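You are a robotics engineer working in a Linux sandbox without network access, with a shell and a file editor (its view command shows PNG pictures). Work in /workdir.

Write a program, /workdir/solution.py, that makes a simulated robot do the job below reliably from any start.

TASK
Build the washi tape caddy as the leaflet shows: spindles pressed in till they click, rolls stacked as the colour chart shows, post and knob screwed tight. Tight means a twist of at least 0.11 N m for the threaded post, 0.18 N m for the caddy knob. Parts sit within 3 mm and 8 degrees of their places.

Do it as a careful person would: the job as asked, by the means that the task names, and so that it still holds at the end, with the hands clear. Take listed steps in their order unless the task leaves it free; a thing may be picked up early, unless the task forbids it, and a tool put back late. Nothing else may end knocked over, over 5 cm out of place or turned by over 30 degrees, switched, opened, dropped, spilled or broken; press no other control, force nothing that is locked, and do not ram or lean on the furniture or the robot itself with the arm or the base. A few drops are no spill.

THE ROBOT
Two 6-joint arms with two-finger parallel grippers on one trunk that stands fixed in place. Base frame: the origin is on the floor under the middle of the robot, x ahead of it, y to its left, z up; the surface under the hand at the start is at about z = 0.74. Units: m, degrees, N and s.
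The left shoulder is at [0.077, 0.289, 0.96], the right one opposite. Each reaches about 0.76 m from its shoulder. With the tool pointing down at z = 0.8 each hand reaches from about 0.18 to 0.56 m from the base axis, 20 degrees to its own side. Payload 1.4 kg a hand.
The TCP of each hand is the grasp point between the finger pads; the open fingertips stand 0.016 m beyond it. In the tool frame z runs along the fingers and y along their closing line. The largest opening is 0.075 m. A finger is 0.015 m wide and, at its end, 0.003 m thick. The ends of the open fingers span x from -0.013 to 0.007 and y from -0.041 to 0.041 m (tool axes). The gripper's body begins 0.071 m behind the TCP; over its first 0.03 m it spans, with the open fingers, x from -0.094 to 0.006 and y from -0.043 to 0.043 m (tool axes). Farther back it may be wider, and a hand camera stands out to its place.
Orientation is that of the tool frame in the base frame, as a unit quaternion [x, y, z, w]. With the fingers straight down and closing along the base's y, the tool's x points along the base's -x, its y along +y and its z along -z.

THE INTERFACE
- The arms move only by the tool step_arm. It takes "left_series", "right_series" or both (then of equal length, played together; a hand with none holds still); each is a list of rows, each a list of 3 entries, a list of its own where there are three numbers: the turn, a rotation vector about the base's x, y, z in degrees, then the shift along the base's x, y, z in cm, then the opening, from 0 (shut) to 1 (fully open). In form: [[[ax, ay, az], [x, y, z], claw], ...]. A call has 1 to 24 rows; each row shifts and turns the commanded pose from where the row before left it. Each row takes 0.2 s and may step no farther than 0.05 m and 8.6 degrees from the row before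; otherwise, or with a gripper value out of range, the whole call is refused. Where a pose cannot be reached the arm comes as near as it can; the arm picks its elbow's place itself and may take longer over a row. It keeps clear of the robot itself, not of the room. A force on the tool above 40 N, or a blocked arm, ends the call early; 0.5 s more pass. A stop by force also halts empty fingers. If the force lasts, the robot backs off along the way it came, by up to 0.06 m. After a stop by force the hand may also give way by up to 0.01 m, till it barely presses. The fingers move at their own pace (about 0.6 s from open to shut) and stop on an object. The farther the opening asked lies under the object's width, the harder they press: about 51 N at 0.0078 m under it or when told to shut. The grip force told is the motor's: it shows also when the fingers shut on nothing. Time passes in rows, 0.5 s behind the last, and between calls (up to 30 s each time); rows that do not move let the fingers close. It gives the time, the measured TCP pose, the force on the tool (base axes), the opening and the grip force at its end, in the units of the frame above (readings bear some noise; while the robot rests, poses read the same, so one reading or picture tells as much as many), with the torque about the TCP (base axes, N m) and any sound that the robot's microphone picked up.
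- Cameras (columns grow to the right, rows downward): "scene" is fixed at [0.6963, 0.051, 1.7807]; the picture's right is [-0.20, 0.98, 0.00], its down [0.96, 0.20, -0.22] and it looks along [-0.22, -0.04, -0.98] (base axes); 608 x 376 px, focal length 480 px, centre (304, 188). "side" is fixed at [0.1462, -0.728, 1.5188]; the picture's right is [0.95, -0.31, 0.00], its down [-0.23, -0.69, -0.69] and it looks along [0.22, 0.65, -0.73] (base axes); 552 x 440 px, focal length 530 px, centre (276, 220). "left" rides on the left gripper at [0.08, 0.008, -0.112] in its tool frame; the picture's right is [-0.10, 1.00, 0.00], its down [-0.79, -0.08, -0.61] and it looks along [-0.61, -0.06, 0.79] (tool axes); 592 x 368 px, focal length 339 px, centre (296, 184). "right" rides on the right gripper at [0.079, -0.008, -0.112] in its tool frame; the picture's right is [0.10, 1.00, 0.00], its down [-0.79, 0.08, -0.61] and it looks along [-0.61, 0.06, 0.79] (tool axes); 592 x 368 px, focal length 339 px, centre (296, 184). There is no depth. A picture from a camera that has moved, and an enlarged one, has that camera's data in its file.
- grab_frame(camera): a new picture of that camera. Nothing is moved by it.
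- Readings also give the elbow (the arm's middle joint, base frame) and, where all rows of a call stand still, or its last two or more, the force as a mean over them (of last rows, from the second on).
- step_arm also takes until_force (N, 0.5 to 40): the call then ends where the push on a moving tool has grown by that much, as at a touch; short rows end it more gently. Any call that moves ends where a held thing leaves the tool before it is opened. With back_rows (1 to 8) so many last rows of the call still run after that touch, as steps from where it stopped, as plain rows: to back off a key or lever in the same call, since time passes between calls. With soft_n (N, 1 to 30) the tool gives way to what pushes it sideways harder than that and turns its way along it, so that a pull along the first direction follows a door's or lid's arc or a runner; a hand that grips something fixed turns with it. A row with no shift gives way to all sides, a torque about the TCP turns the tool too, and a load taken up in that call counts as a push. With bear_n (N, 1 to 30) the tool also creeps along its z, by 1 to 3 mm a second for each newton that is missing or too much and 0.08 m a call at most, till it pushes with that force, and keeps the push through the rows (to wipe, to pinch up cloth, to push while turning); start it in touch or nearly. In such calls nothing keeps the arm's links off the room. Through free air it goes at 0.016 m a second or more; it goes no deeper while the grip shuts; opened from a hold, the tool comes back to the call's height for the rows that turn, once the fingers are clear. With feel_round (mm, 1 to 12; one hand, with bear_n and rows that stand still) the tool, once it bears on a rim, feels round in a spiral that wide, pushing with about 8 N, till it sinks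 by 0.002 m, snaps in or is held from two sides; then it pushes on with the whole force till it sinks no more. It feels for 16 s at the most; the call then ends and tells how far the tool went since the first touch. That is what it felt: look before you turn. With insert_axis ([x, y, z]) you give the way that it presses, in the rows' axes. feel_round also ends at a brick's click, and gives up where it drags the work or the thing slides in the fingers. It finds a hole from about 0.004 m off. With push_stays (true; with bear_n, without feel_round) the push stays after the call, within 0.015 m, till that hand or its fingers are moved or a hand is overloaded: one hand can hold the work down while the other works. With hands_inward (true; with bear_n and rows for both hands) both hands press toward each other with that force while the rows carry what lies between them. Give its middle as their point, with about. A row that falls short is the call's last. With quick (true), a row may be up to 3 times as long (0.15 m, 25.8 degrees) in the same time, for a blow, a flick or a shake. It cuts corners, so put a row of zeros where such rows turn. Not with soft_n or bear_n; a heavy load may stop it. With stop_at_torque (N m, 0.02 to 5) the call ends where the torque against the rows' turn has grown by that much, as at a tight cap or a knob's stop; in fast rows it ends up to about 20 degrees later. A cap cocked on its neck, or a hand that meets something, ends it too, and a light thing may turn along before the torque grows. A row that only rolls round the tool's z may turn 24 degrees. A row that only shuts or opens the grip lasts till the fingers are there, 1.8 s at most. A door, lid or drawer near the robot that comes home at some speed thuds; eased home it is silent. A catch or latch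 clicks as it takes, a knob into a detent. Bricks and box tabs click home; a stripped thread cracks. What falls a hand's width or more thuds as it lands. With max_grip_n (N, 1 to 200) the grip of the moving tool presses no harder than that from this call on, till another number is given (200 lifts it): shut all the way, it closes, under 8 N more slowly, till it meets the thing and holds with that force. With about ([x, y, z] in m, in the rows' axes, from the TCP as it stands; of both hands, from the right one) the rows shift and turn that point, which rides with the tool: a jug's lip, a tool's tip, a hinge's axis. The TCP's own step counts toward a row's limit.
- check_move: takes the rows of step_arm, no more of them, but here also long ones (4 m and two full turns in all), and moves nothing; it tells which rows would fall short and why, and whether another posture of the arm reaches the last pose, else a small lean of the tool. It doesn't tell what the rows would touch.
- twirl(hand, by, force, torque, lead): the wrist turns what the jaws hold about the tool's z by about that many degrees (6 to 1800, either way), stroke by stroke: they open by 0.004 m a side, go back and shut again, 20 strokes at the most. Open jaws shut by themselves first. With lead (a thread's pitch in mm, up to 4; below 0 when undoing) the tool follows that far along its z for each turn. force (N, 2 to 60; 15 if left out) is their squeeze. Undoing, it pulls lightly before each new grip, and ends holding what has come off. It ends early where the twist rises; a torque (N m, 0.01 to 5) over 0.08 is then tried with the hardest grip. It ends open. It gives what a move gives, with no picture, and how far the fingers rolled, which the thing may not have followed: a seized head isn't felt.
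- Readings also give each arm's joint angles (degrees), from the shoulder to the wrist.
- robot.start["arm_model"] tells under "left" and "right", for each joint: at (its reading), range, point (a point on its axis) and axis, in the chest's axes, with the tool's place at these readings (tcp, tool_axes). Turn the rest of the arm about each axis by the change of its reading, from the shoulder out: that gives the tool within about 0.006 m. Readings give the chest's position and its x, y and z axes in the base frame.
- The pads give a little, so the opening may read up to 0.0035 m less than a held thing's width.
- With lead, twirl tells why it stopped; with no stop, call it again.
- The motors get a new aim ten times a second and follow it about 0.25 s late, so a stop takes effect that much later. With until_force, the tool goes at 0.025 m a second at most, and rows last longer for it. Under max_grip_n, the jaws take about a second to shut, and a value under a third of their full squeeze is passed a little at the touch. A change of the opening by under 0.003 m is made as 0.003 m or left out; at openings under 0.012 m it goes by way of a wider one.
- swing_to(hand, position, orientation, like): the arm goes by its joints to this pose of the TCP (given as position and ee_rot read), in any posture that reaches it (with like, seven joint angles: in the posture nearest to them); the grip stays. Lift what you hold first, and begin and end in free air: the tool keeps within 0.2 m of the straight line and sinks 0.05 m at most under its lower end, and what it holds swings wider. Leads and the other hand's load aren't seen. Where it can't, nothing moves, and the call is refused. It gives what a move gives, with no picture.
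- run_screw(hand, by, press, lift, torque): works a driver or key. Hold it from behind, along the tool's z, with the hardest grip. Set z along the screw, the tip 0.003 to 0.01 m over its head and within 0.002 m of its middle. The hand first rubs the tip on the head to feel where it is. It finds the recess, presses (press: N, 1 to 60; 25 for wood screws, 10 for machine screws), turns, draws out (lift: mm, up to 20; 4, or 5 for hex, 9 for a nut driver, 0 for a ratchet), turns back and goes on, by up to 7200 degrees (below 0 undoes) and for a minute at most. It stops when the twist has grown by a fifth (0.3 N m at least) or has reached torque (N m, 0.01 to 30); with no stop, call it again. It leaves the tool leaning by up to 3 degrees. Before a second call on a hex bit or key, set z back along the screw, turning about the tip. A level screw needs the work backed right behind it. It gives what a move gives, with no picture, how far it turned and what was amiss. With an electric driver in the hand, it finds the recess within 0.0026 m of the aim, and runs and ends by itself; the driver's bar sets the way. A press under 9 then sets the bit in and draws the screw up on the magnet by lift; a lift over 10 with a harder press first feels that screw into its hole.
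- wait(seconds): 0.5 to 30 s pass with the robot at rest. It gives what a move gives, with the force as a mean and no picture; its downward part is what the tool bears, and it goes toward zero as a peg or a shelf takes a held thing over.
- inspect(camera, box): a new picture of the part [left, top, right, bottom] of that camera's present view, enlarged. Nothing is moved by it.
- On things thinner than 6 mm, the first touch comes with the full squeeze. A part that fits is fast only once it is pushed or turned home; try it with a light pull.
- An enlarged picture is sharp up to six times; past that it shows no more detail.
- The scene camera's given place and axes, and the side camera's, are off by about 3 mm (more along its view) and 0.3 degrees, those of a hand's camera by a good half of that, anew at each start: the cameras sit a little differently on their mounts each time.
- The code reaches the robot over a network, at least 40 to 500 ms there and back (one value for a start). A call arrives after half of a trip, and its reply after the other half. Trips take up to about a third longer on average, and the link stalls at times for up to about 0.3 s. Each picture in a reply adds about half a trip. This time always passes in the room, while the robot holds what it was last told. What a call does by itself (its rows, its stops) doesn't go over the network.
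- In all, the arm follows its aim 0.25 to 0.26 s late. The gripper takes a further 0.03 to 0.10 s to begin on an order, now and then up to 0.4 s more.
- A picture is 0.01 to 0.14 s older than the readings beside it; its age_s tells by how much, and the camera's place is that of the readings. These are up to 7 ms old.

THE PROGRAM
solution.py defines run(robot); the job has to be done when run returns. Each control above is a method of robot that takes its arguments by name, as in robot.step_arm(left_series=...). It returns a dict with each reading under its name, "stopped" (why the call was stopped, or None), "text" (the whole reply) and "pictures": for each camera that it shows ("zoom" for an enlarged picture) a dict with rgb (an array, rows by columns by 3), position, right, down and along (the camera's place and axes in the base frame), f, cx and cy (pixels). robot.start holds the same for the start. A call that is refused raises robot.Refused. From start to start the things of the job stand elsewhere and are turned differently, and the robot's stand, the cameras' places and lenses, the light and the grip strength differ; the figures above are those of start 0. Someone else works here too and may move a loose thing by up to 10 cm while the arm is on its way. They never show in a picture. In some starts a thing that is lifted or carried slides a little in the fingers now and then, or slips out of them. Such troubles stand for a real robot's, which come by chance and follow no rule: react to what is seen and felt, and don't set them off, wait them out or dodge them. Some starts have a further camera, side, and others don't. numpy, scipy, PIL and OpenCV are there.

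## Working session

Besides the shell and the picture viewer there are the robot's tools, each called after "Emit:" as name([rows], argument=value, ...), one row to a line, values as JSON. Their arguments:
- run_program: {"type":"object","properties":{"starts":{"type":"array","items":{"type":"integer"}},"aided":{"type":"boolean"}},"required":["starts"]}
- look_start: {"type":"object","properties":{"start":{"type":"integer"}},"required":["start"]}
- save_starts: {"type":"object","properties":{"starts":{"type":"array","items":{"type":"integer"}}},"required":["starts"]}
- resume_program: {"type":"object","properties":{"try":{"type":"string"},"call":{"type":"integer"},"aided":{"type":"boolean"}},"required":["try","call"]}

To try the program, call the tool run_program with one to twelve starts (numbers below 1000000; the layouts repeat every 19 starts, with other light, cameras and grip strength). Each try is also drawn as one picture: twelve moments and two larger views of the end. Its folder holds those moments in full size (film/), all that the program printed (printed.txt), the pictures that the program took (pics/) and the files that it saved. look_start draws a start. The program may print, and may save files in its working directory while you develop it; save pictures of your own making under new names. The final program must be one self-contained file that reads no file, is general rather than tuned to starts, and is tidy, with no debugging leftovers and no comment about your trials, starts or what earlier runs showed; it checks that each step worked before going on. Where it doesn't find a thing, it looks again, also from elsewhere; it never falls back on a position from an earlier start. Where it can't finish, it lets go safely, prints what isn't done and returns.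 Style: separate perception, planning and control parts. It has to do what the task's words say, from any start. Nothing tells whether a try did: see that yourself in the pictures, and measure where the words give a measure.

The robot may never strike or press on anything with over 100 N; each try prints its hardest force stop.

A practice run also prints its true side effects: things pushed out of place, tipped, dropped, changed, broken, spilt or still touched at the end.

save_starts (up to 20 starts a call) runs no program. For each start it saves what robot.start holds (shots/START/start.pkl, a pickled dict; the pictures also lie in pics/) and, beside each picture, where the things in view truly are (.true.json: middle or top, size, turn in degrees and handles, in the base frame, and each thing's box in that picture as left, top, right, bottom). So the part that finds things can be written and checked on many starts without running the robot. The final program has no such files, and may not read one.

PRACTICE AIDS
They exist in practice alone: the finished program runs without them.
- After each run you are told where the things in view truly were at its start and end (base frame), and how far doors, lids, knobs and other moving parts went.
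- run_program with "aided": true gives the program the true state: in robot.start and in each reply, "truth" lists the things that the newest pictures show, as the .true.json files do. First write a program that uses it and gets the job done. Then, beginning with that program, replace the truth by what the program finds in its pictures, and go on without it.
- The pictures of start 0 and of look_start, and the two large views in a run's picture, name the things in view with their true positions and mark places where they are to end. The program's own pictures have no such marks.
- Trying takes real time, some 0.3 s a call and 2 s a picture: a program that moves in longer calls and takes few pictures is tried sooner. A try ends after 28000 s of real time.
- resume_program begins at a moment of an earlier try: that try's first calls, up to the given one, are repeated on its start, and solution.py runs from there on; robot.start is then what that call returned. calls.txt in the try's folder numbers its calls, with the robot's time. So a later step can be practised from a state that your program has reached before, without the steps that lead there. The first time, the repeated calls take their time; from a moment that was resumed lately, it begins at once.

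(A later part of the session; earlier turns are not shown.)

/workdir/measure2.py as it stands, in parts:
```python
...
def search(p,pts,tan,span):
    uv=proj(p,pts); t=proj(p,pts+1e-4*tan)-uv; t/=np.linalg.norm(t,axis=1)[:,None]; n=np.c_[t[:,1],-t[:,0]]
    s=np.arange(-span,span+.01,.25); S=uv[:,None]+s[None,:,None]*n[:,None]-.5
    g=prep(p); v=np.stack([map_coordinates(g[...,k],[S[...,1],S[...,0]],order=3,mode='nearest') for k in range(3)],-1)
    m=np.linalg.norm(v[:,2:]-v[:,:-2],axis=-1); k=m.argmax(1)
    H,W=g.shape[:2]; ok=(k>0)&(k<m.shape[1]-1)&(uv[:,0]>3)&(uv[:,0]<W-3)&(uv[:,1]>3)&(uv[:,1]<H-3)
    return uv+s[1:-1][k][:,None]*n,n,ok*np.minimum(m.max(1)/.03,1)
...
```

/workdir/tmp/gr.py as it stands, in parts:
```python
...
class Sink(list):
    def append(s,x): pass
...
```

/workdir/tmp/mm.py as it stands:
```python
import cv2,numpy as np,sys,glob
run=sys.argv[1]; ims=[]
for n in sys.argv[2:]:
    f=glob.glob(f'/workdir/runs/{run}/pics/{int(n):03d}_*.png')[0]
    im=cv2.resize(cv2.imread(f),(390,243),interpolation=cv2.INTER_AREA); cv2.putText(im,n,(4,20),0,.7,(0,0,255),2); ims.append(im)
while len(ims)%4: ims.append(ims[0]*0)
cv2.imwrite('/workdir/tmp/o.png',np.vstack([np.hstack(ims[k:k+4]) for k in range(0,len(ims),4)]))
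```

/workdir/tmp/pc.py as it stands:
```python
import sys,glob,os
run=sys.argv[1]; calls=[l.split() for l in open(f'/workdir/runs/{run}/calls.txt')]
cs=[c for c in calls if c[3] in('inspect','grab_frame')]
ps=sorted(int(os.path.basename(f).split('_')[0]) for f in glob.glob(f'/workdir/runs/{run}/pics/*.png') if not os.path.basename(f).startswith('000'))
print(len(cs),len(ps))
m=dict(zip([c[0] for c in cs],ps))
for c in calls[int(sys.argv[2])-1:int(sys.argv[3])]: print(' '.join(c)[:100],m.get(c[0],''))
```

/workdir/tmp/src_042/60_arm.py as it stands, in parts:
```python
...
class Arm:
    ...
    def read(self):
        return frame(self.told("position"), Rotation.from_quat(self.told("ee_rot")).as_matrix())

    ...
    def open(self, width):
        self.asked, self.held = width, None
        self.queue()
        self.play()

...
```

View /workdir/runs/042_start115/film.png

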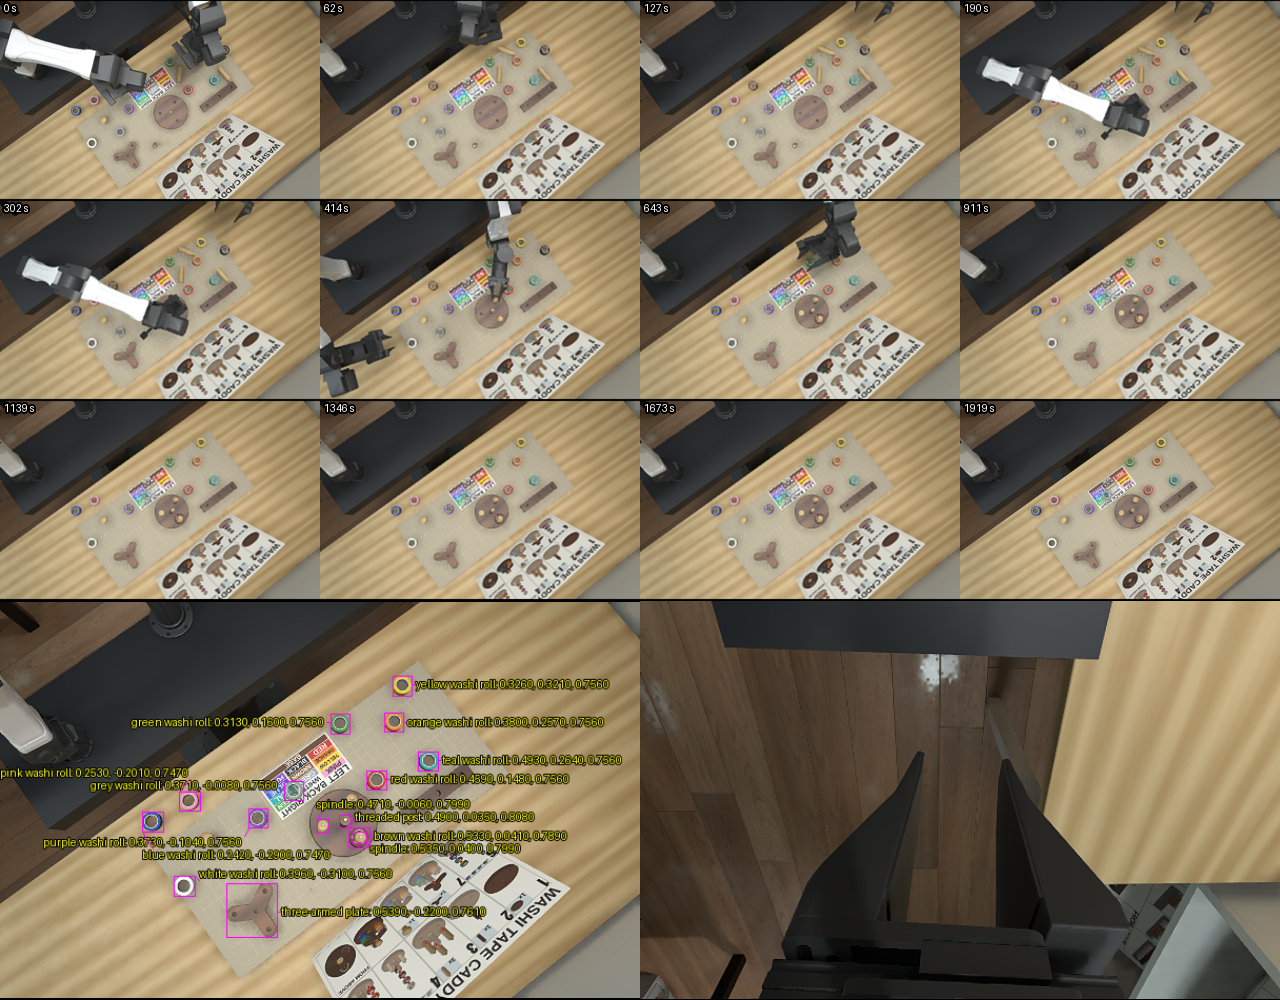

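View /workdir/runs/042_start110/film.png

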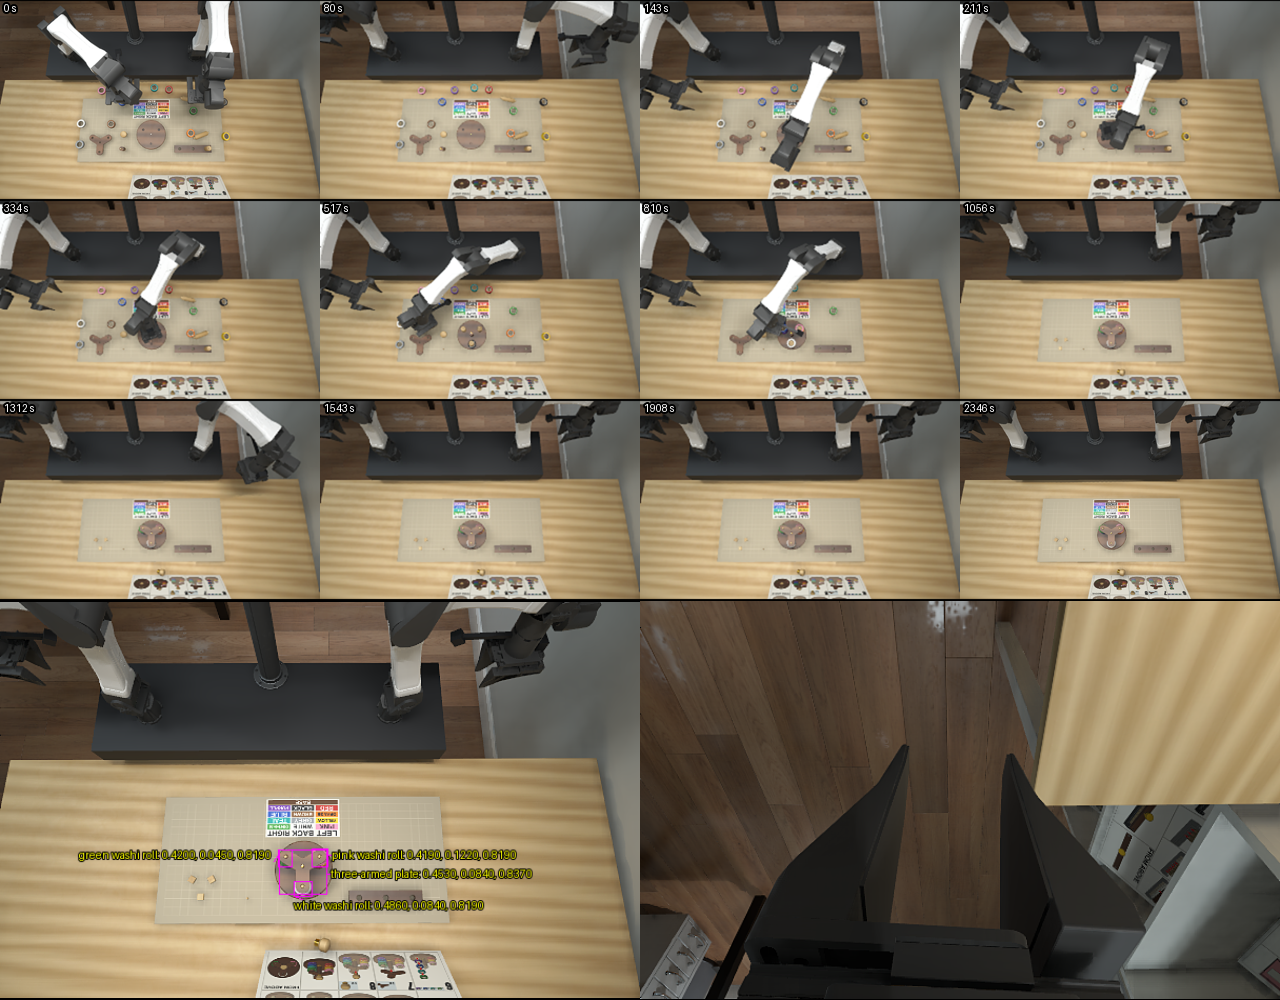

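```bash
cd /workdir; python tmp/pc.py 042_start115 262 300; cat runs/042_start115/printed.txt | head -3; python tmp/mm.py 042_start115 312 313 317 318 320 324 336 351 352 356 360 364; cp tmp/o.png tmp/o1.png
```

```text
268 268
262 495.6 s inspect 299
263 496.1 s grab_frame 300
264 503.8 s step_arm 
265 503.9 s inspect 302
266 505.7 s step_arm 
267 507.5 s step_arm 
268 509.1 s step_arm 
269 509.2 s inspect 306
270 513.8 s step_arm 
271 513.9 s inspect 309
272 514.3 s grab_frame 310
273 517.5 s step_arm 
274 517.5 s inspect 312
275 518.0 s grab_frame 313
276 520.6 s step_arm 
277 521.5 s step_arm 
278 523.3 s step_arm 
279 523.4 s inspect 317
280 523.9 s grab_frame 318
281 527.9 s step_arm 
282 527.9 s inspect 320
283 529.6 s step_arm 
284 531.3 s step_arm 
285 532.7 s step_arm 
286 532.8 s inspect 324
287 534.3 s step_arm 
288 536.4 s step_arm 
289 537.5 s step_arm 
290 538.9 s step_arm 
291 539.9 s step_arm 
292 541.3 s step_arm 
293 546.7 s step_arm 
294 548.3 s step_arm 
295 553.6 s step_arm 
296 554.8 s step_arm 
297 554.9 s inspect 336
298 555.6 s inspect 337
299 555.7 s inspect 338
300 555.8 s inspect 339
grey roll: the base is not where it was
grey roll: no hand can get at the grey roll
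grey roll: no hand can get at the grey roll
```

```bash
cd /workdir; python tmp/pc.py 042_start110 455 530
```

```text
354 354
455 927.3 s step_arm 
456 927.6 s inspect 504
457 928.8 s grab_frame 505
458 931.9 s step_arm 
459 932.2 s inspect 507
460 933.4 s grab_frame 508
461 936.5 s step_arm 
462 936.9 s inspect 510
463 938.1 s grab_frame 511
464 940.3 s step_arm 
465 941.6 s step_arm 
466 943.1 s step_arm 
467 943.5 s inspect 515
468 944.7 s grab_frame 516
469 950.1 s step_arm 
470 954.8 s step_arm 
471 955.2 s inspect 520
472 957.3 s step_arm 
473 958.5 s step_arm 
474 960.6 s step_arm 
475 962.2 s step_arm 
476 962.6 s inspect 525
477 965.4 s step_arm 
478 965.8 s inspect 527
479 967.3 s inspect 528
480 969.7 s step_arm 
481 970.1 s inspect 530
482 971.6 s inspect 531
483 975.3 s step_arm 
484 976.2 s inspect 533
485 977.6 s inspect 534
486 981.0 s step_arm 
487 981.4 s inspect 536
488 982.5 s inspect 537
489 986.0 s step_arm 
490 986.3 s inspect 539
491 987.7 s inspect 540
492 990.5 s step_arm 
493 994.6 s step_arm 
494 996.2 s step_arm 
495 996.5 s inspect 544
496 1003.2 s step_arm 
497 1006.5 s step_arm 
498 1008.1 s step_arm 
499 1009.5 s step_arm 
500 1014.8 s step_arm 
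501 1020.5 s step_arm 
502 1022.0 s step_arm 
503 1022.3 s inspect 553
504 1029.3 s step_arm 
505 1030.8 s step_arm 
506 1036.4 s step_arm 
507 1037.9 s step_arm 
508 1038.2 s inspect 558
509 1039.1 s inspect 559
510 1046.2 s step_arm 
511 1047.6 s step_arm 
512 1053.3 s step_arm 
513 1054.8 s step_arm 
514 1055.2 s inspect 564
515 1055.7 s inspect 565
516 1056.2 s inspect 566
517 1056.7 s inspect 568
518 1057.2 s inspect 569
519 1057.7 s inspect 570
520 1069.9 s step_arm 
521 1071.4 s step_arm 
522 1077.0 s step_arm 
523 1078.5 s step_arm 
524 1078.9 s inspect 575
525 1079.8 s inspect 576
526 1087.8 s step_arm 
527 1089.3 s step_arm 
528 1092.9 s step_arm 
529 1093.3 s grab_frame 580
530 1102.0 s step_arm 
```

View /workdir/tmp/o1.png

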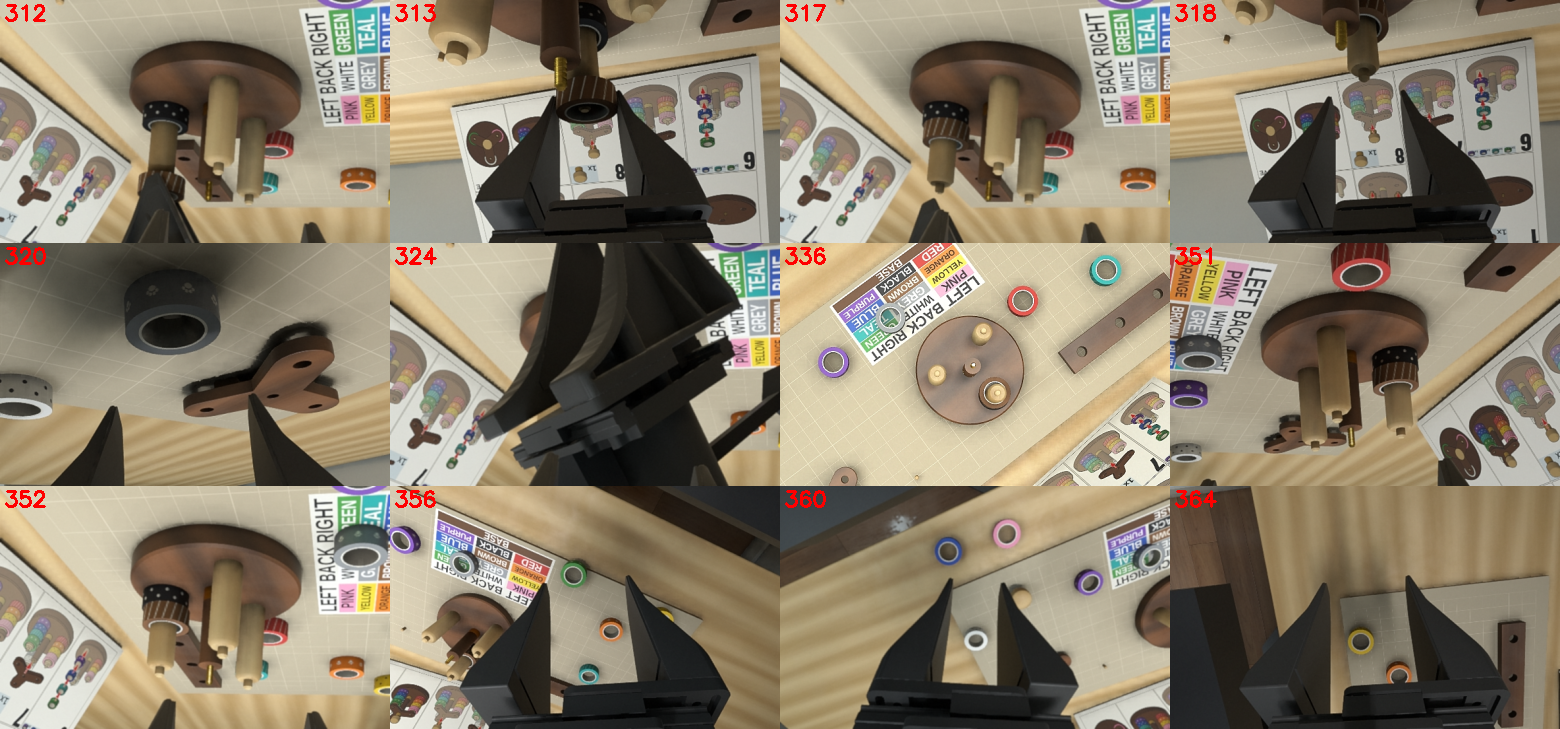

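```bash
cd /workdir; python tmp/mm.py 042_start110 520 525 527 528 530 531 533 534 536 537 539 540 544 553 558 564; sed -n 200,333p src/40_survey.py
```

```text
    COUNTS = {ROLL: 12, SPINDLE: 3}
    # The ways that things lie: shape, least merit, (tilt, turns, sweep, rise), size of the patches searched.
    USUAL = [(MAT, 0.45, (0, 120, 180, -MAT_HEIGHT), 1.2),
             (CHART, 0.55, (0, 120, 360, 0), 1.2),
             (BASE, 0.5, (0, 12, 120, 0), 0.3),
             (RACK, 0.58, (0, 45, 180, 0), 1.2),
             (PLATE, 0.5, (0, 20, 120, 8 * MM), 0.3),
             (ROLL, 0.55, (0, 1, 360, 0), 0.2),
             (SPINDLE, 0.42, (90, 45, 360, 0), 0.25),
             (SPINDLE, 0.42, (0, 1, 360, 2 * MM), 0.05),
             (KNOB, 0.4, (0, 1, 360, 0), 0.2),
             (POST, 0.52, (0, 1, 360, 0), 0.05)]
    FALLEN = [(PLATE, 0.5, (0, 20, 120, 0), 0.3),
              (PLATE, 0.5, (0, 20, 120, -MAT_HEIGHT), 0.3),
              (ROLL, 0.58, (90, 18, 180, 0), 0.2),
              (ROLL, 0.58, (25, 12, 360, 0), 0.2),
              (ROLL, 0.58, (42, 16, 360, 0), 0.2),
              (SPINDLE, 0.45, (76, 45, 360, 0), 0.25),
              (SPINDLE, 0.45, (104, 45, 360, 0), 0.25),
              (POST, 0.5, (90, 45, 360, 0), 0.25),
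              (POST, 0.5, (76, 45, 360, 0), 0.25),
              (POST, 0.5, (104, 45, 360, 0), 0.25),
              (KNOB, 0.42, (90, 24, 360, 0), 0.2),
              (KNOB, 0.42, (180, 1, 360, 0), 0.2)]

    def __init__(self, scene, views, blockers, region=WORKSPACE, phantoms=()):
        """phantoms are parts that once seemed to be there, and weren't at a closer look."""
        self.scene, self.views, self.blockers, self.region, self.phantoms = scene, views, blockers, region, phantoms
        self.nearness = float(np.clip(views[0].eye[2] - TABLE_HEIGHT, 0.45, 1.0))
        self.tops = {}

    @classmethod
    def grid(cls, spacing):
        """Spots all over the table."""
        axes = (np.arange(low, high, spacing) for low, high in zip(*cls.WORKSPACE))
        return np.array([(x, y, TopView.LEVEL) for x, y in itertools.product(*axes)])

    @classmethod
    def within_sight(cls, scene, view, gripper, phantoms=()):
        """A search of as much of the table as a hand's camera shows well."""
        grid = cls.grid(0.02)
        shown = grid[view.shows(grid) & (np.linalg.norm(grid - view.eye, axis=1) < 0.52), :2]
        region = (shown.min(0), shown.max(0) + 0.02) if len(shown) else cls.WORKSPACE
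        return cls(scene, [view], [ROBOT_BENCH, gripper], region, phantoms)

    @classmethod
    def lacking(cls, scene, wanted):
        """How many of each wanted shape the scene lacks."""
        counts = {shape: cls.COUNTS.get(shape, 1) - len(scene.all(shape)) for shape, *_ in wanted}
        return {shape: count for shape, count in counts.items() if count > 0}

    def recheck(self, parts):
        """Drops those of some known parts that the views don't bear out, and gives them."""
        doubted = [part for part in parts if refit(self.scene, part, self.views, 4 * MM, self.blockers)[1] < 0.45]
        self.scene.parts = [part for part in self.scene.parts if part not in doubted]
        return doubted

    @classmethod
    def restore(cls, scene, parts):
        """Takes back known parts that a search has neither found nor ruled out: they may be hidden."""
        for part in parts:
            most = 1 if part.colour else cls.COUNTS.get(part.shape, 1)
            if sum(other.name == part.name for other in scene.parts) < most and not scene.crowded(part):
                scene.parts.append(part)

    def top(self, shape):
        coarse = isinstance(shape, Slab)
        if coarse not in self.tops:
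            self.tops[coarse] = TopView(self.views, self.region, *((3 * MM, 0.42) if coarse else (1.5 * MM, 0.11)))
            self.tops[coarse].erase([part for part in self.scene.parts if not (coarse and part.shape is MAT)])
        self.tops[coarse].blank(self.blockers + [leaflet_behind(mat) for mat in self.scene.all(MAT)])
        return self.tops[coarse]

    def run(self, wanted):
        for shape, lacking in self.lacking(self.scene, wanted).items():
            if shape is MAT or self.scene.all(MAT):
                found = [pair for way in wanted if way[0] is shape for pair in self.spot(*way, lacking)]
                self.take(shape, [part for _, part in sorted(found, key=lambda pair: -pair[0])], lacking)

    def take(self, shape, candidates, lacking):
        taken = []
        for part in candidates:
            if isinstance(shape, Slab):
                part.pose = levelled(part.pose)
            if len(taken) < lacking and not self.scene.crowded(part):
                taken.append(part)
                self.scene.parts.append(part)
        if shape is ROLL and taken:
            self.name_rolls(taken)
        for top in self.tops.values():
            top.erase([part for part in taken if part.shape is not MAT])

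    def name_rolls(self, rolls):
        tints = {roll: tint(self.scene, roll, roll.face, self.views, self.blockers) for roll in rolls}
        tints = {roll: value for roll, value in tints.items() if value is not None}
        free = [name for name in TINTS if all(roll.colour != name for roll in self.scene.all(ROLL))]
        for roll, name in zip(tints, name_colours(list(tints.values()), free) if tints else ()):
            roll.colour = name
        self.scene.parts = [part for part in self.scene.parts if part.shape is not ROLL or part.colour]

    def spot(self, shape, least, way, patch, lacking):
        """The places where a shape is seen to lie in one way, as (merit, part)."""
        top, tried, found = self.top(shape), [], []
        likeness = None if shape is MAT else top.likeness(shape, self.scene.the(MAT))
        parts = [Part(shape, pose) for pose in resting_poses(shape, *way)]
        for score, part in top.matches(parts, patch * self.nearness, likeness):
            if len(tried) == 3 + lacking + 2 * (shape is SPINDLE) * lacking:
                break
            if all(length(part.middle - other.middle) > 15 * MM or part.axis @ other.axis < 0.7 for other in tried):
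                guesses = [guess for guess in rest_guesses(self.scene, part, top.eye) if self.plausible(guess)]
                if guesses:
                    tried.append(part)
                    support, part = self.best_fit(guesses, 2 * top.cell)
                    if part.lying:
                        support, part = self.best_fit([part, *part.lookalikes], 2 * top.cell)
                    found.append(((support + score) / 2 * (support > 0), part))
        return [(merit, part) for merit, part in found if merit > least]

    def plausible(self, part):
        """Whether a part can rest so, and enough of it shows from behind the known ones to judge by."""
        if self.scene.crowded(part) or (part.tipped and not self.scene.propped(part)):
            return False
        return isinstance(part.shape, Slab) or exposure(part, self.views[0].eye, self.scene.screens(part)) > 0.55

    def best_fit(self, guesses, reach):
        """The support and the part for the best of some guesses; a phantom has no support."""
        fitted = [refit(self.scene, guess, self.views, reach, self.blockers) for guess in guesses]
        return max(((support * (not self.ruled_out(part)), part) for part, support in fitted), key=lambda pair: pair[0])

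    def ruled_out(self, part):
        return any(other.shape is part.shape and length(other.middle - part.middle) < 10 * MM
                   and abs(other.axis @ part.axis) > np.cos(10 * DEG) for other in self.phantoms)
```

View /workdir/tmp/o.png

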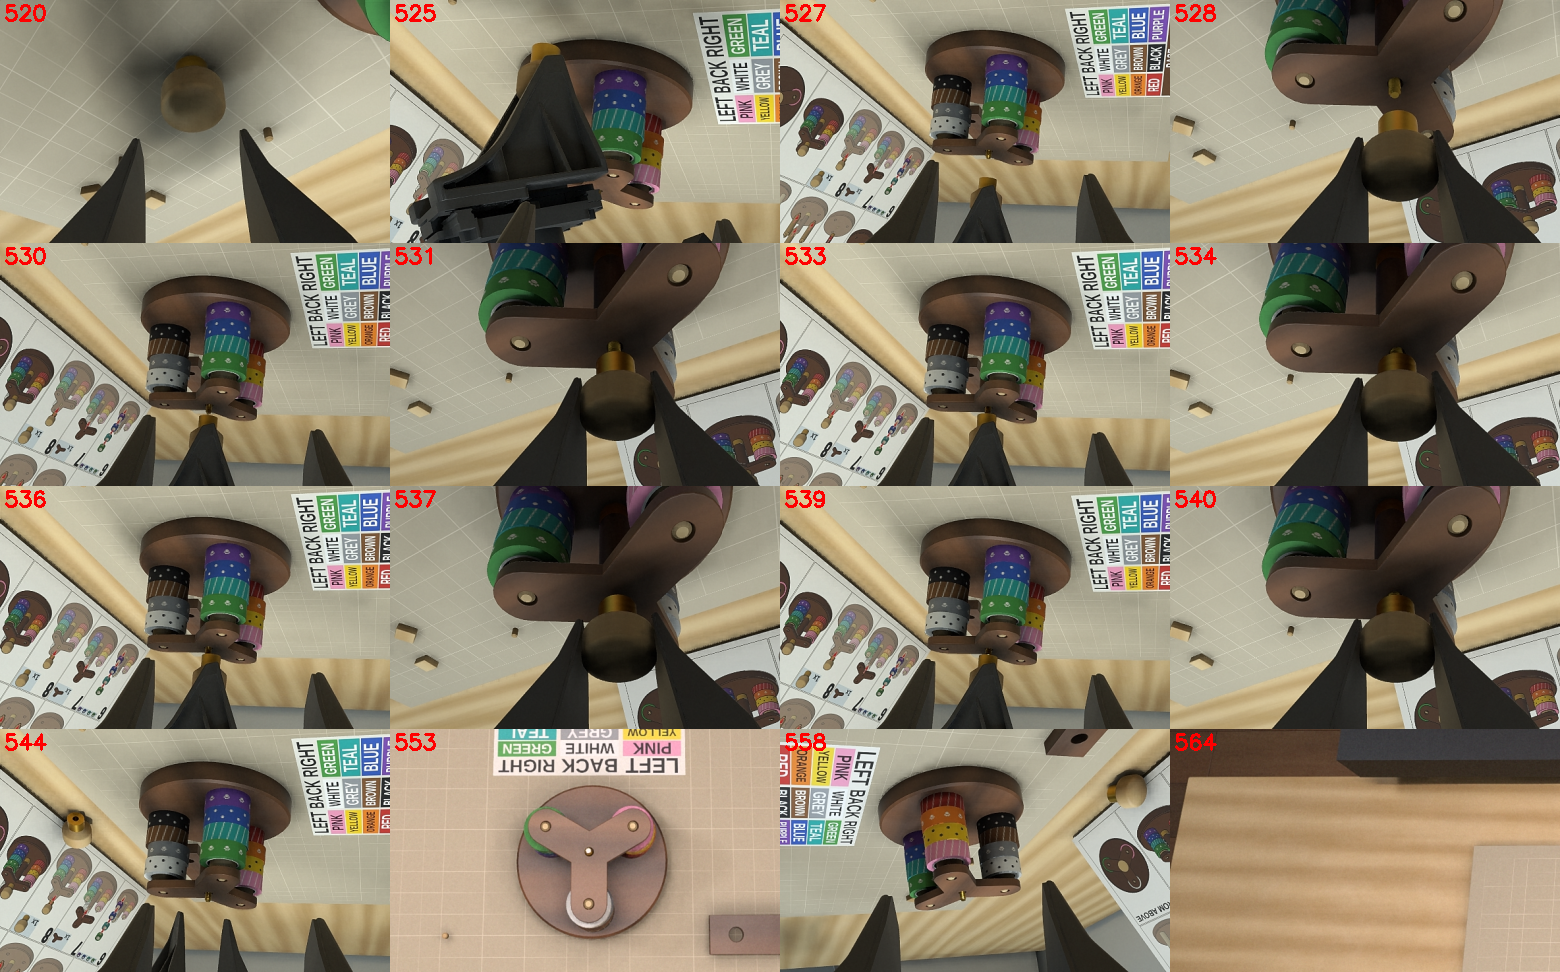

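```bash
cd /workdir; python - <<'E'
import glob,re
for f in sorted(glob.glob('runs/0[1-4]*/notes.txt')):
    L=open(f).read().split('\n')
    ks=[i for i,l in enumerate(L) if 'STEP knob' in l]
    if not ks: continue
    L=L[ks[0]:]
    out=[]; seated=0
    for l in L:
        if ' peck ' in l:
            m=re.search(r'after \[(.*?)\]',l); v=[float(x) for x in m.group(1).split()][3:]; out.append('P(%.1f,%.1f,%.2f)'%tuple(v)); 
        elif 'seated' in l and seated<3:
            m=re.findall(r'\[([^\[]*?)\]',l)[-1]; out.append('S%.1f'%float(m.split()[-1])); seated+=1
        elif 'MISHAP' in l: out.append(l[l.index('MISHAP'):][:50]); seated=0
    print(f.split('/')[1],' '.join(out)[:200])
E
python - <<'E'
import cv2,numpy as np
ims=[]
for n in (530,533,536,539):
    a=cv2.imread(f'/workdir/runs/042_start110/pics/{n}_zoom.png'); h,w=a.shape[:2]
    b=cv2.imread(f'/workdir/runs/042_start110/pics/{n+1}_zoom.png')
    a=a[int(h*.58):int(h*.88),int(w*.44):int(w*.63)]; b=b[int(h*.3):int(h*.8),int(w*.42):int(w*.73)]
    ims.append(np.vstack([cv2.resize(x,(390,390),interpolation=cv2.INTER_CUBIC) for x in (a,b)]))
cv2.imwrite('/workdir/tmp/o.png',(255*(np.hstack(ims)/255)**0.7).astype('uint8'))
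E
```

```text
013_start5 P(0.3,0.2,-1.01) P(0.7,0.2,-0.93) P(0.6,0.2,-0.92) P(0.8,0.2,-0.87) P(0.1,-0.0,-0.96) P(0.5,-0.1,-0.97) P(0.5,-0.1,-0.87) P(0.3,0.6,-0.73) P(-0.6,-2.1,0.85) P(0.4,0.5,-0.99) P(0.6,0.1,-0.88) P(0.5,0.7
014_start0 P(0.3,-0.5,-1.78) S6.4 S6.0 S5.7
014_start2 P(-0.4,-0.0,-1.66) S6.4 S6.2 S6.1
014_start4 P(-0.0,0.1,-2.22) S5.8 S5.6 S5.2
014_start5 P(0.1,-0.2,-2.02) S6.2 S5.7 S5.2
014_start7 P(0.0,0.5,-1.70) S6.6 S6.1 S5.6
016_start20 P(3.1,-3.4,0.76) P(-2.4,1.9,0.79) P(-0.3,0.8,-1.37) S6.4 S6.0 S5.9
016_start22 P(1.6,3.1,0.46) P(-0.4,-0.3,-1.45) S6.3 S6.1 S5.7
016_start25 P(0.3,0.4,-1.70) S6.1 S5.7 S5.4
016_start29 P(0.6,-0.5,-1.97) S6.4 S6.1 S5.7
016_start30 P(0.4,-0.2,-1.62) S6.3 S6.1 S6.0
016_start32 P(0.1,0.0,-1.99) S6.7 S6.2 S5.9
016_start34 P(0.1,-0.5,-1.67) S6.2 S6.1 S5.9
016_start36 P(-0.3,-0.7,-1.25) S6.7 S6.5 S6.1
018_start31 P(0.3,-0.1,-1.53) S6.5 S6.1 S5.6
018_start35 P(-0.2,0.4,-2.19) S6.1 S5.8 S5.5
018_start38 P(0.1,-0.3,-1.42) S6.7 S6.5 S5.8
018_start40 P(3.2,3.3,0.64) P(0.2,-0.0,-1.45) S6.6 S6.4 S6.2
018_start43 P(-0.3,0.1,-1.83) S6.2 S5.8 S5.9
018_start45 P(0.8,0.2,-1.52) S6.6 S6.3 S5.9
018_start46 P(0.4,0.1,-1.67) S6.7 S6.5 S6.2
018_start47 P(0.2,0.3,-2.01) S6.3 S5.8 S5.7
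018_start51 P(0.1,0.5,-2.03) S6.5 S6.1 S5.7
018_start52 P(0.3,-0.2,-1.77) S6.5 S6.3 S5.9
018_start53 P(0.2,-0.3,-1.90) S6.0 S5.9 S5.6
018_start56 MISHAP the right arm was stopped: stopped in row 4 MISHAP the base is not found MISHAP the base is not found MISHAP the base is not found MISHAP the base is not found MISHAP the base is not found MISH
021_start39 P(0.2,-1.2,-1.95) S5.7 S5.4 S5.4
021_start41 P(-0.2,0.1,-1.36) S6.1 S6.0 S5.5
021_start42 P(0.5,-0.8,-1.16) S6.3 S6.2 S5.7 MISHAP the base is not where it was S1.6 S1.1 S1.4
021_start44 P(0.5,-0.1,-1.41) S6.5 S6.5 S6.0
021_start48 P(-0.2,2.3,0.25) P(0.3,-0.5,-1.68) S6.7 S6.5 S6.1
021_start49 P(-0.1,-0.0,-1.17) S7.0 S6.7 S6.4
021_start55 P(0.3,0.2,-1.85) S6.3 S6.0 S5.6
021_start59 P(0.4,0.0,-1.57) S6.2 S6.0 S5.8
021_start62 P(0.1,-0.1,-2.09) S6.1 S5.7 S5.7
021_start66 P(0.2,0.3,-1.51) S6.5 S6.5 S6.3
021_start70 P(0.1,-0.3,-1.91) S6.1 S5.8 S5.5
023_start57 MISHAP the knob has slipped out P(0.1,-0.7,-1.09) S6.8 S6.6 S6.3
023_start58 MISHAP the knob has slipped out P(0.3,0.3,-1.68) S6.3 S5.9 S5.6
023_start60 MISHAP the knob has slipped out MISHAP the knob is not where it was S-2.6 MISHAP the knob is not where it was S-2.6 MISHAP the knob is not found MISHAP the knob is not where it was S-2.5 MISHAP the kn
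023_start61 P(-0.7,-2.0,0.36) P(0.4,0.2,-1.61) S6.4 S6.2 S5.7
023_start63 MISHAP the knob has slipped out P(0.4,0.0,-1.34) S6.6 S6.2 S5.7
023_start64 MISHAP the knob has slipped out MISHAP the knob is not where it was S-1.6 MISHAP the knob is not found MISHAP the knob is not where it was S-1.8 MISHAP the knob is not found MISHAP the knob is not see
025_start60 MISHAP the knob has slipped out P(0.3,-0.3,-1.46) S6.6 S6.2 S6.0
025_start64 MISHAP the knob has slipped out P(0.1,0.1,-1.44) S6.7 S6.8 S6.5
025_start68 MISHAP the knob has slipped out P(-0.1,-0.0,-1.76) S6.2 S5.9 S5.6
025_start71 MISHAP the knob has slipped out P(-0.1,0.8,-1.56) S6.3 S6.3 S5.9
025_start72 MISHAP the knob has slipped out P(0.4,0.2,-1.61) S6.2 S5.9 S5.7
025_start73 MISHAP the knob has slipped out P(0.3,-0.2,-1.45) S6.2 S6.0 S5.8
025_start94 MISHAP the knob has slipped out P(-0.1,-0.4,-1.98) S6.4 S6.4 S6.1
029_start74 P(0.9,0.1,-1.67) S6.4 S6.3 S6.0
029_start76 P(-0.8,-0.0,-1.33) S6.5 S6.3 S5.7
029_start77 P(0.1,0.2,-1.68) S6.4 S6.1 S5.7
029_start78 P(0.0,-0.1,-1.85) S6.5 S6.2 S5.7
029_start79 P(-0.2,3.1,0.61) MISHAP the knob does not go on P(0.1,-0.3,-1.76) S6.5 S6.3 S6.1
029_start80 P(0.3,0.1,-1.58) S6.2 S5.9 S5.6
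029_start81 P(0.6,0.1,-2.29) S5.9 S5.5 S5.2
029_start82 P(0.3,0.6,-1.58) S6.1 S5.8 S5.5
029_start83 P(0.7,0.9,-0.04) P(0.6,-0.1,-1.22) S6.8 S6.5 S6.5
029_start84 P(-0.3,0.0,-0.83) S6.9 S6.6 S6.2
029_start85 P(-0.1,0.2,-1.60) S6.3 S6.2 S6.2
032_start113 P(0.7,-0.2,-0.99) S7.3 S7.1 S6.8
032_start86 P(0.1,-0.0,-2.24) S6.1 S5.8 S5.5
032_start87 P(0.0,0.2,-1.75) S6.3 S6.1 S6.0
032_start88 P(0.5,-0.3,-1.46) S6.4 S6.0 S5.6
032_start89 P(-0.0,-0.0,-2.29) S5.7 S5.5 S5.2
032_start90 P(0.5,0.2,-2.03) S6.1 S5.8 S5.4
032_start91 P(0.5,-0.0,-1.52) S6.7 S6.6 S6.3
032_start92 P(-0.4,-0.2,-1.61) S6.6 S6.4 S6.1
032_start93 P(0.1,0.1,-1.30) S6.6 S6.3 S6.0
032_start95 P(-0.7,-0.7,-1.19) S6.4 S6.1 S5.8
032_start96 P(0.3,0.4,-1.58) S6.6 S6.3 S6.0
032_start97 P(0.1,-0.1,-1.50) S6.8 S6.6 S6.3
039_start105 P(-0.1,-0.3,-1.73) S6.7 S6.4 S5.9
040_start105 MISHAP the knob has slipped out P(-0.1,-0.1,-1.80) S6.5 S6.3 S5.8
041_start105 P(-0.1,-3.9,0.81) P(-0.0,0.4,-1.55) S6.2 S5.8 S5.6
```

View /workdir/tmp/o.png

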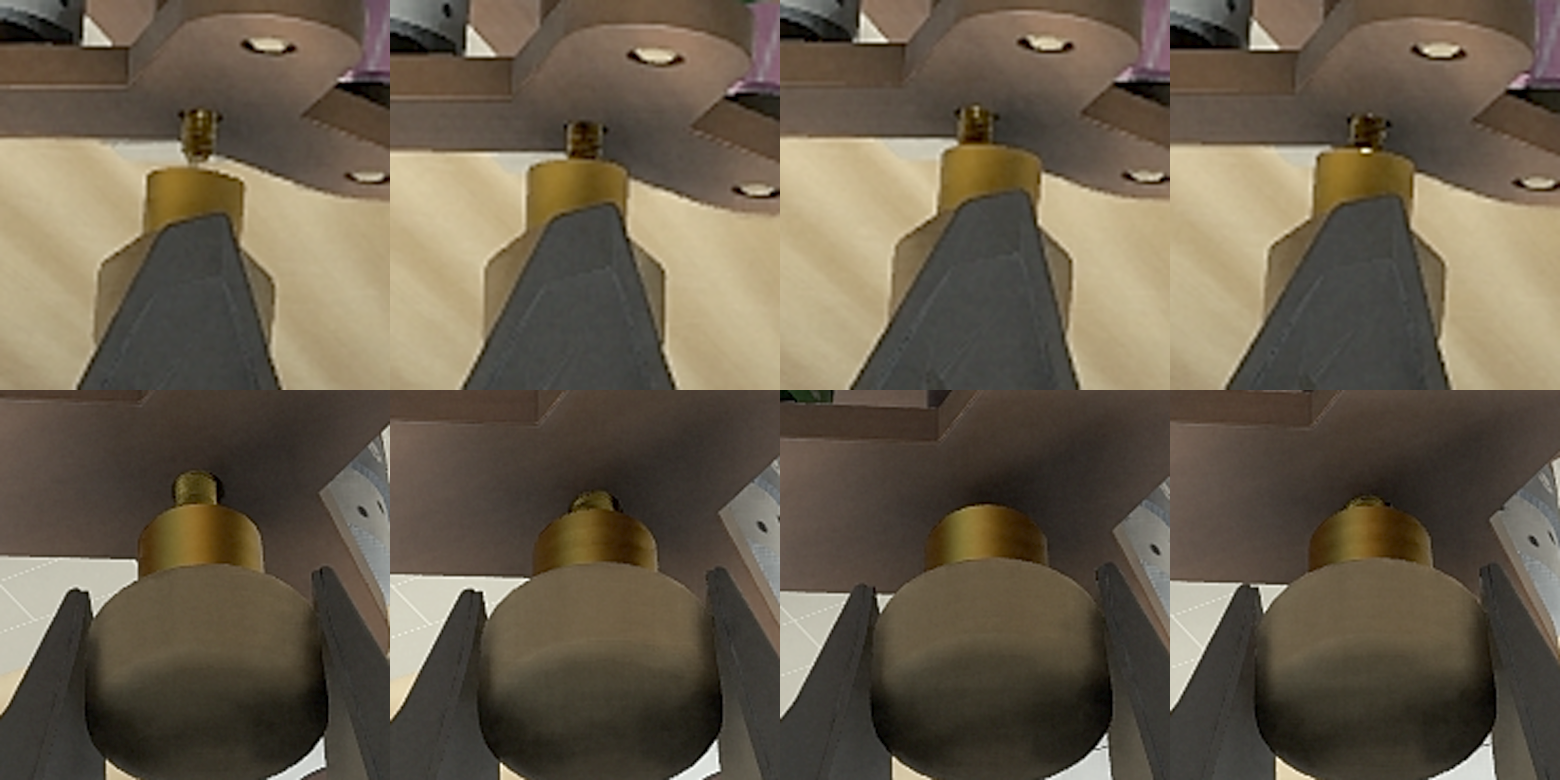

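```bash
cd /workdir; cat replay.py | head -60; ls tmp/*.py | tr '\n' ' '; cat tmp/kp.py | head -40; sed -n 1,111p src/45_calibrate.py | grep -n "def locate_camera" -A28; cat runs/042_start110/pics/539_zoom.json
```

```text
"""usage: from replay import *; G=program('x_1.py'); play(G,'runs/009_start0')"""
import os; os.environ['OMP_NUM_THREADS']='1'; os.environ['OPENBLAS_NUM_THREADS']='1'
import glob,pickle,cv2,numpy as np,sys
from mont import mont
def unpack(r): return dict(r,pictures={k:dict(p,rgb=cv2.imdecode(p['rgb'],1)) for k,p in r['pictures'].items()})
class End(BaseException): pass
Refused=type("Refused",(Exception,),{})
class Replay:
    replay=True; Refused=Refused
    def __init__(s,folder,skip=0,stop=10**9): s.log=pickle.load(open(folder+'/record.pkl','rb')); s.k=skip; s.stop=stop; s.start=unpack(s.log[0][2])
    def __getattr__(s,name):
        def f(**a):
            s.k+=1
            if s.k>=min(len(s.log),s.stop): raise End('end of record')
            if s.log[s.k][0]!=name and {name,s.log[s.k][0]}!={'inspect','grab_frame'}: raise End(f'diverged at {s.k}: {name} vs {s.log[s.k][0]}')
            r=unpack(s.log[s.k][2])
            if r['pictures']: p=list(r['pictures'].values())[0]; r['pictures']={'zoom':p,a['camera']:p}
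            return r
        return f
def program(*extra):
    G={'__name__':'solution'}
    for f in sorted(glob.glob('/workdir/src/[0-9]*.py'))+['/workdir/x_dev.py',*extra]: exec(compile(open(f).read(),f,'exec'),G)
    return G
def watch(G):
    """records every edge fit as (call, view copy, parts after, blockers, fit)"""
    fits=[]; inner=G['fit_edges']
    def fe(parts,views,pivot,doubt,reach,blockers=(),start=None):
        f=inner(parts,views,pivot,doubt,reach,blockers,start); import copy
        fits.append((G['REC'].n,[copy.copy(v) for v in views],[p.at(f.motion@p.pose) for p in parts],[copy.copy(b) for b in blockers],f)); return f
    G['fit_edges']=fe; return fits
def overlay(G,item,k=0):
    n,views,parts,blockers,f=item; v=views[k]; im=v.rgb.copy(); rows=G['visible_edges'](parts,v.eye,blockers); rows=rows[v.shows(rows[:,:3])]
    for u in v.project(rows[:,:3]): cv2.circle(im,(int(u[0]),int(u[1])),1,(0,255,255),-1)
    cv2.putText(im,f'{n} {parts[0].name} {f.support:.2f}',(4,16),0,.55,(255,0,0),2); return im
def play(G,folder,**k):
    try: G['run'](Replay(folder,**k))
    except End as e: print(e)
tmp/an.py tmp/arm1.py tmp/basemove.py tmp/before.py tmp/bench.py tmp/body.py tmp/calls.py tmp/cap.py tmp/d.py tmp/dumpfits.py tmp/dumpsearch.py tmp/dumpseek.py tmp/dumpspin.py tmp/e1.py tmp/e2.py tmp/e20.py tmp/e21.py tmp/e22.py tmp/e23.py tmp/e24.py tmp/e25.py tmp/e26.py tmp/e27.py tmp/e28.py tmp/e29.py tmp/e3.py tmp/e4.py tmp/e5.py tmp/e6.py tmp/e9.py tmp/e9a.py tmp/ea1.py tmp/ea2.py tmp/edit1.py tmp/edit2.py tmp/f1.py tmp/f2.py tmp/final_033.py tmp/final_042.py tmp/fric.py tmp/fric2.py tmp/gr.py tmp/h1.py tmp/h2.py tmp/h3.py tmp/h4.py tmp/h5.py tmp/h6.py tmp/h7.py tmp/h8.py tmp/heard.py tmp/hv.py tmp/ins.py tmp/ins2.py tmp/j.py tmp/kn.py tmp/kn2.py tmp/kn3.py tmp/kp.py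 tmp/lag.py tmp/ld.py tmp/lint.py tmp/lv.py tmp/lv2.py tmp/lv3.py tmp/lv4.py tmp/lv5.py tmp/mksurv.py tmp/mm.py tmp/ov.py tmp/p1.py tmp/p2.py tmp/p3.py tmp/p4.py tmp/pc.py tmp/pecks.py tmp/ph.py tmp/pickstats.py tmp/pics.py tmp/pl.py tmp/pp.py tmp/probe.py tmp/q1.py tmp/rows.py tmp/rv.py tmp/s1.py tmp/s2.py tmp/s3.py tmp/sc.py tmp/seeklib.py tmp/show.py tmp/show2.py tmp/sp.py tmp/sp1.py tmp/sq.py tmp/sr.py tmp/st.py tmp/st2.py tmp/stiff.py tmp/stiff2.py tmp/stiff3.py tmp/sv.py tmp/sv2.py tmp/t_seek.py tmp/v.py tmp/v1.py tmp/v2.py tmp/v3.py tmp/v4.py tmp/v5.py tmp/v6.py tmp/wit.py tmp/wit2.py tmp/wrap.py tmp/x_3_012.py tmp/zv.py from v3 import *
for run in sys.argv[1:]:
    J,P,sc=fresh(run,17); kn=sc.the(KNOB); b=sc.the(BASE).pose[:3,3]; step=J.steps[0]; rng=np.random.default_rng(1)
    print(run,b)
    for k in range(14):
        while True:
            pose=resting_poses(KNOB,(90,90,180)[k%3],24)[rng.integers(24)]
            xy=b[:2]+[0.02,-0.08]+rng.uniform(-.13,.13,2)
            if k==0 and '105' in run: pose=resting_poses(KNOB,90,10)[1]; xy=[.562,-.169]
            kn.pose=shifted(pose,np.r_[xy,sc.ground(np.r_[xy,0])-TopView.LEVEL])
            if min(o.gap(apply(kn.pose,KNOB.skin(.004))).min() for o in sc.parts if o is not kn and o.shape not in (MAT,CHART))>0.002: break
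        out=f'{kn.middle[:2]-b[:2]} {kn.axis}'; t=time.time()
        for n in range(3):
            p,T=P.choose([kn],step); out+=f' | {T.hand[0]} {T.cost:.1f} lean {angle_between(T.pick[:3,2],-kn.axis)/DEG:.0f}'
            if T.stop is None: break
            kn.pose=T.stop; out+=f' -> {kn.middle[:2]} {kn.axis}'
        print('  ',out,f'{time.time()-t:.0f}s',flush=True)
1:def locate_camera(parts, view, blockers, wide):
2-    """Where a camera truly is, from known parts in its picture: (pose, fit).
3-
4-    With wide, the view's own pose may be off by ten degrees.
5-    """
6-    pivot = view.eye + view.pose[:3, 2] * 0.14
7-    starts = rough_motions(parts, view, blockers, pivot) if wide else [None]
8-    fits = [fit_edges(parts, [view], pivot, spread(4, 12), 8 * MM, blockers, start) for start in starts]
9-    fit = max(fits, key=lambda fit: fit.support)
10-    return inverse(fit.motion) @ view.pose, fit
11-
12-
13-def rough_motions(parts, view, blockers, pivot):
14-    """The likeliest few turns of the parts about the eye that lay their edges on the picture's."""
15-    spots = np.stack(np.meshgrid(*(np.arange(1, side, 2.0) for side in view.size)), -1)
16-    field = np.pad(edge_field(view.tones(spots, 2.2), 0.05), 1)
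17-    rows = visible_edges(parts, view.eye)
18-    rows = thinned(rows[view.shows(rows[:, :3], -40)], 500)
19-    if len(rows) < 20:
20-        return [None]
21-    _, normals = picture_normals(view, rows)
22-    weights = ((normals[:, 1] - 1j * normals[:, 0]) ** 2).astype(np.complex64)
23-    for blocker in blockers:
24-        far = view.eye + 0.4 * np.dstack([(spots - view.centre) / view.focal,
25-                                          np.ones(spots.shape[:2])]) @ view.pose[:3, :3].T
26-        field[1:-1, 1:-1][blocker.hides(far.reshape(-1, 3), view.eye).reshape(spots.shape[:2])] = 0
27-    pans = np.arange(-11, 11.1, 0.8) * DEG
28-    turns = Rotation.from_rotvec([(a, b, 0) for a in pans for b in pans]).as_matrix().astype(np.float32)
29-    found = []
{"position": [0.2903, -0.4359, 0.9968], "right": [-0.9772, 0.2107, -0.0252], "down": [0.0026, 0.1304, 0.9915], "along": [0.2122, 0.9688, -0.1279], "f": 896.2, "cx": 358.9, "cy": 398.1, "age_s": 0.042}
```

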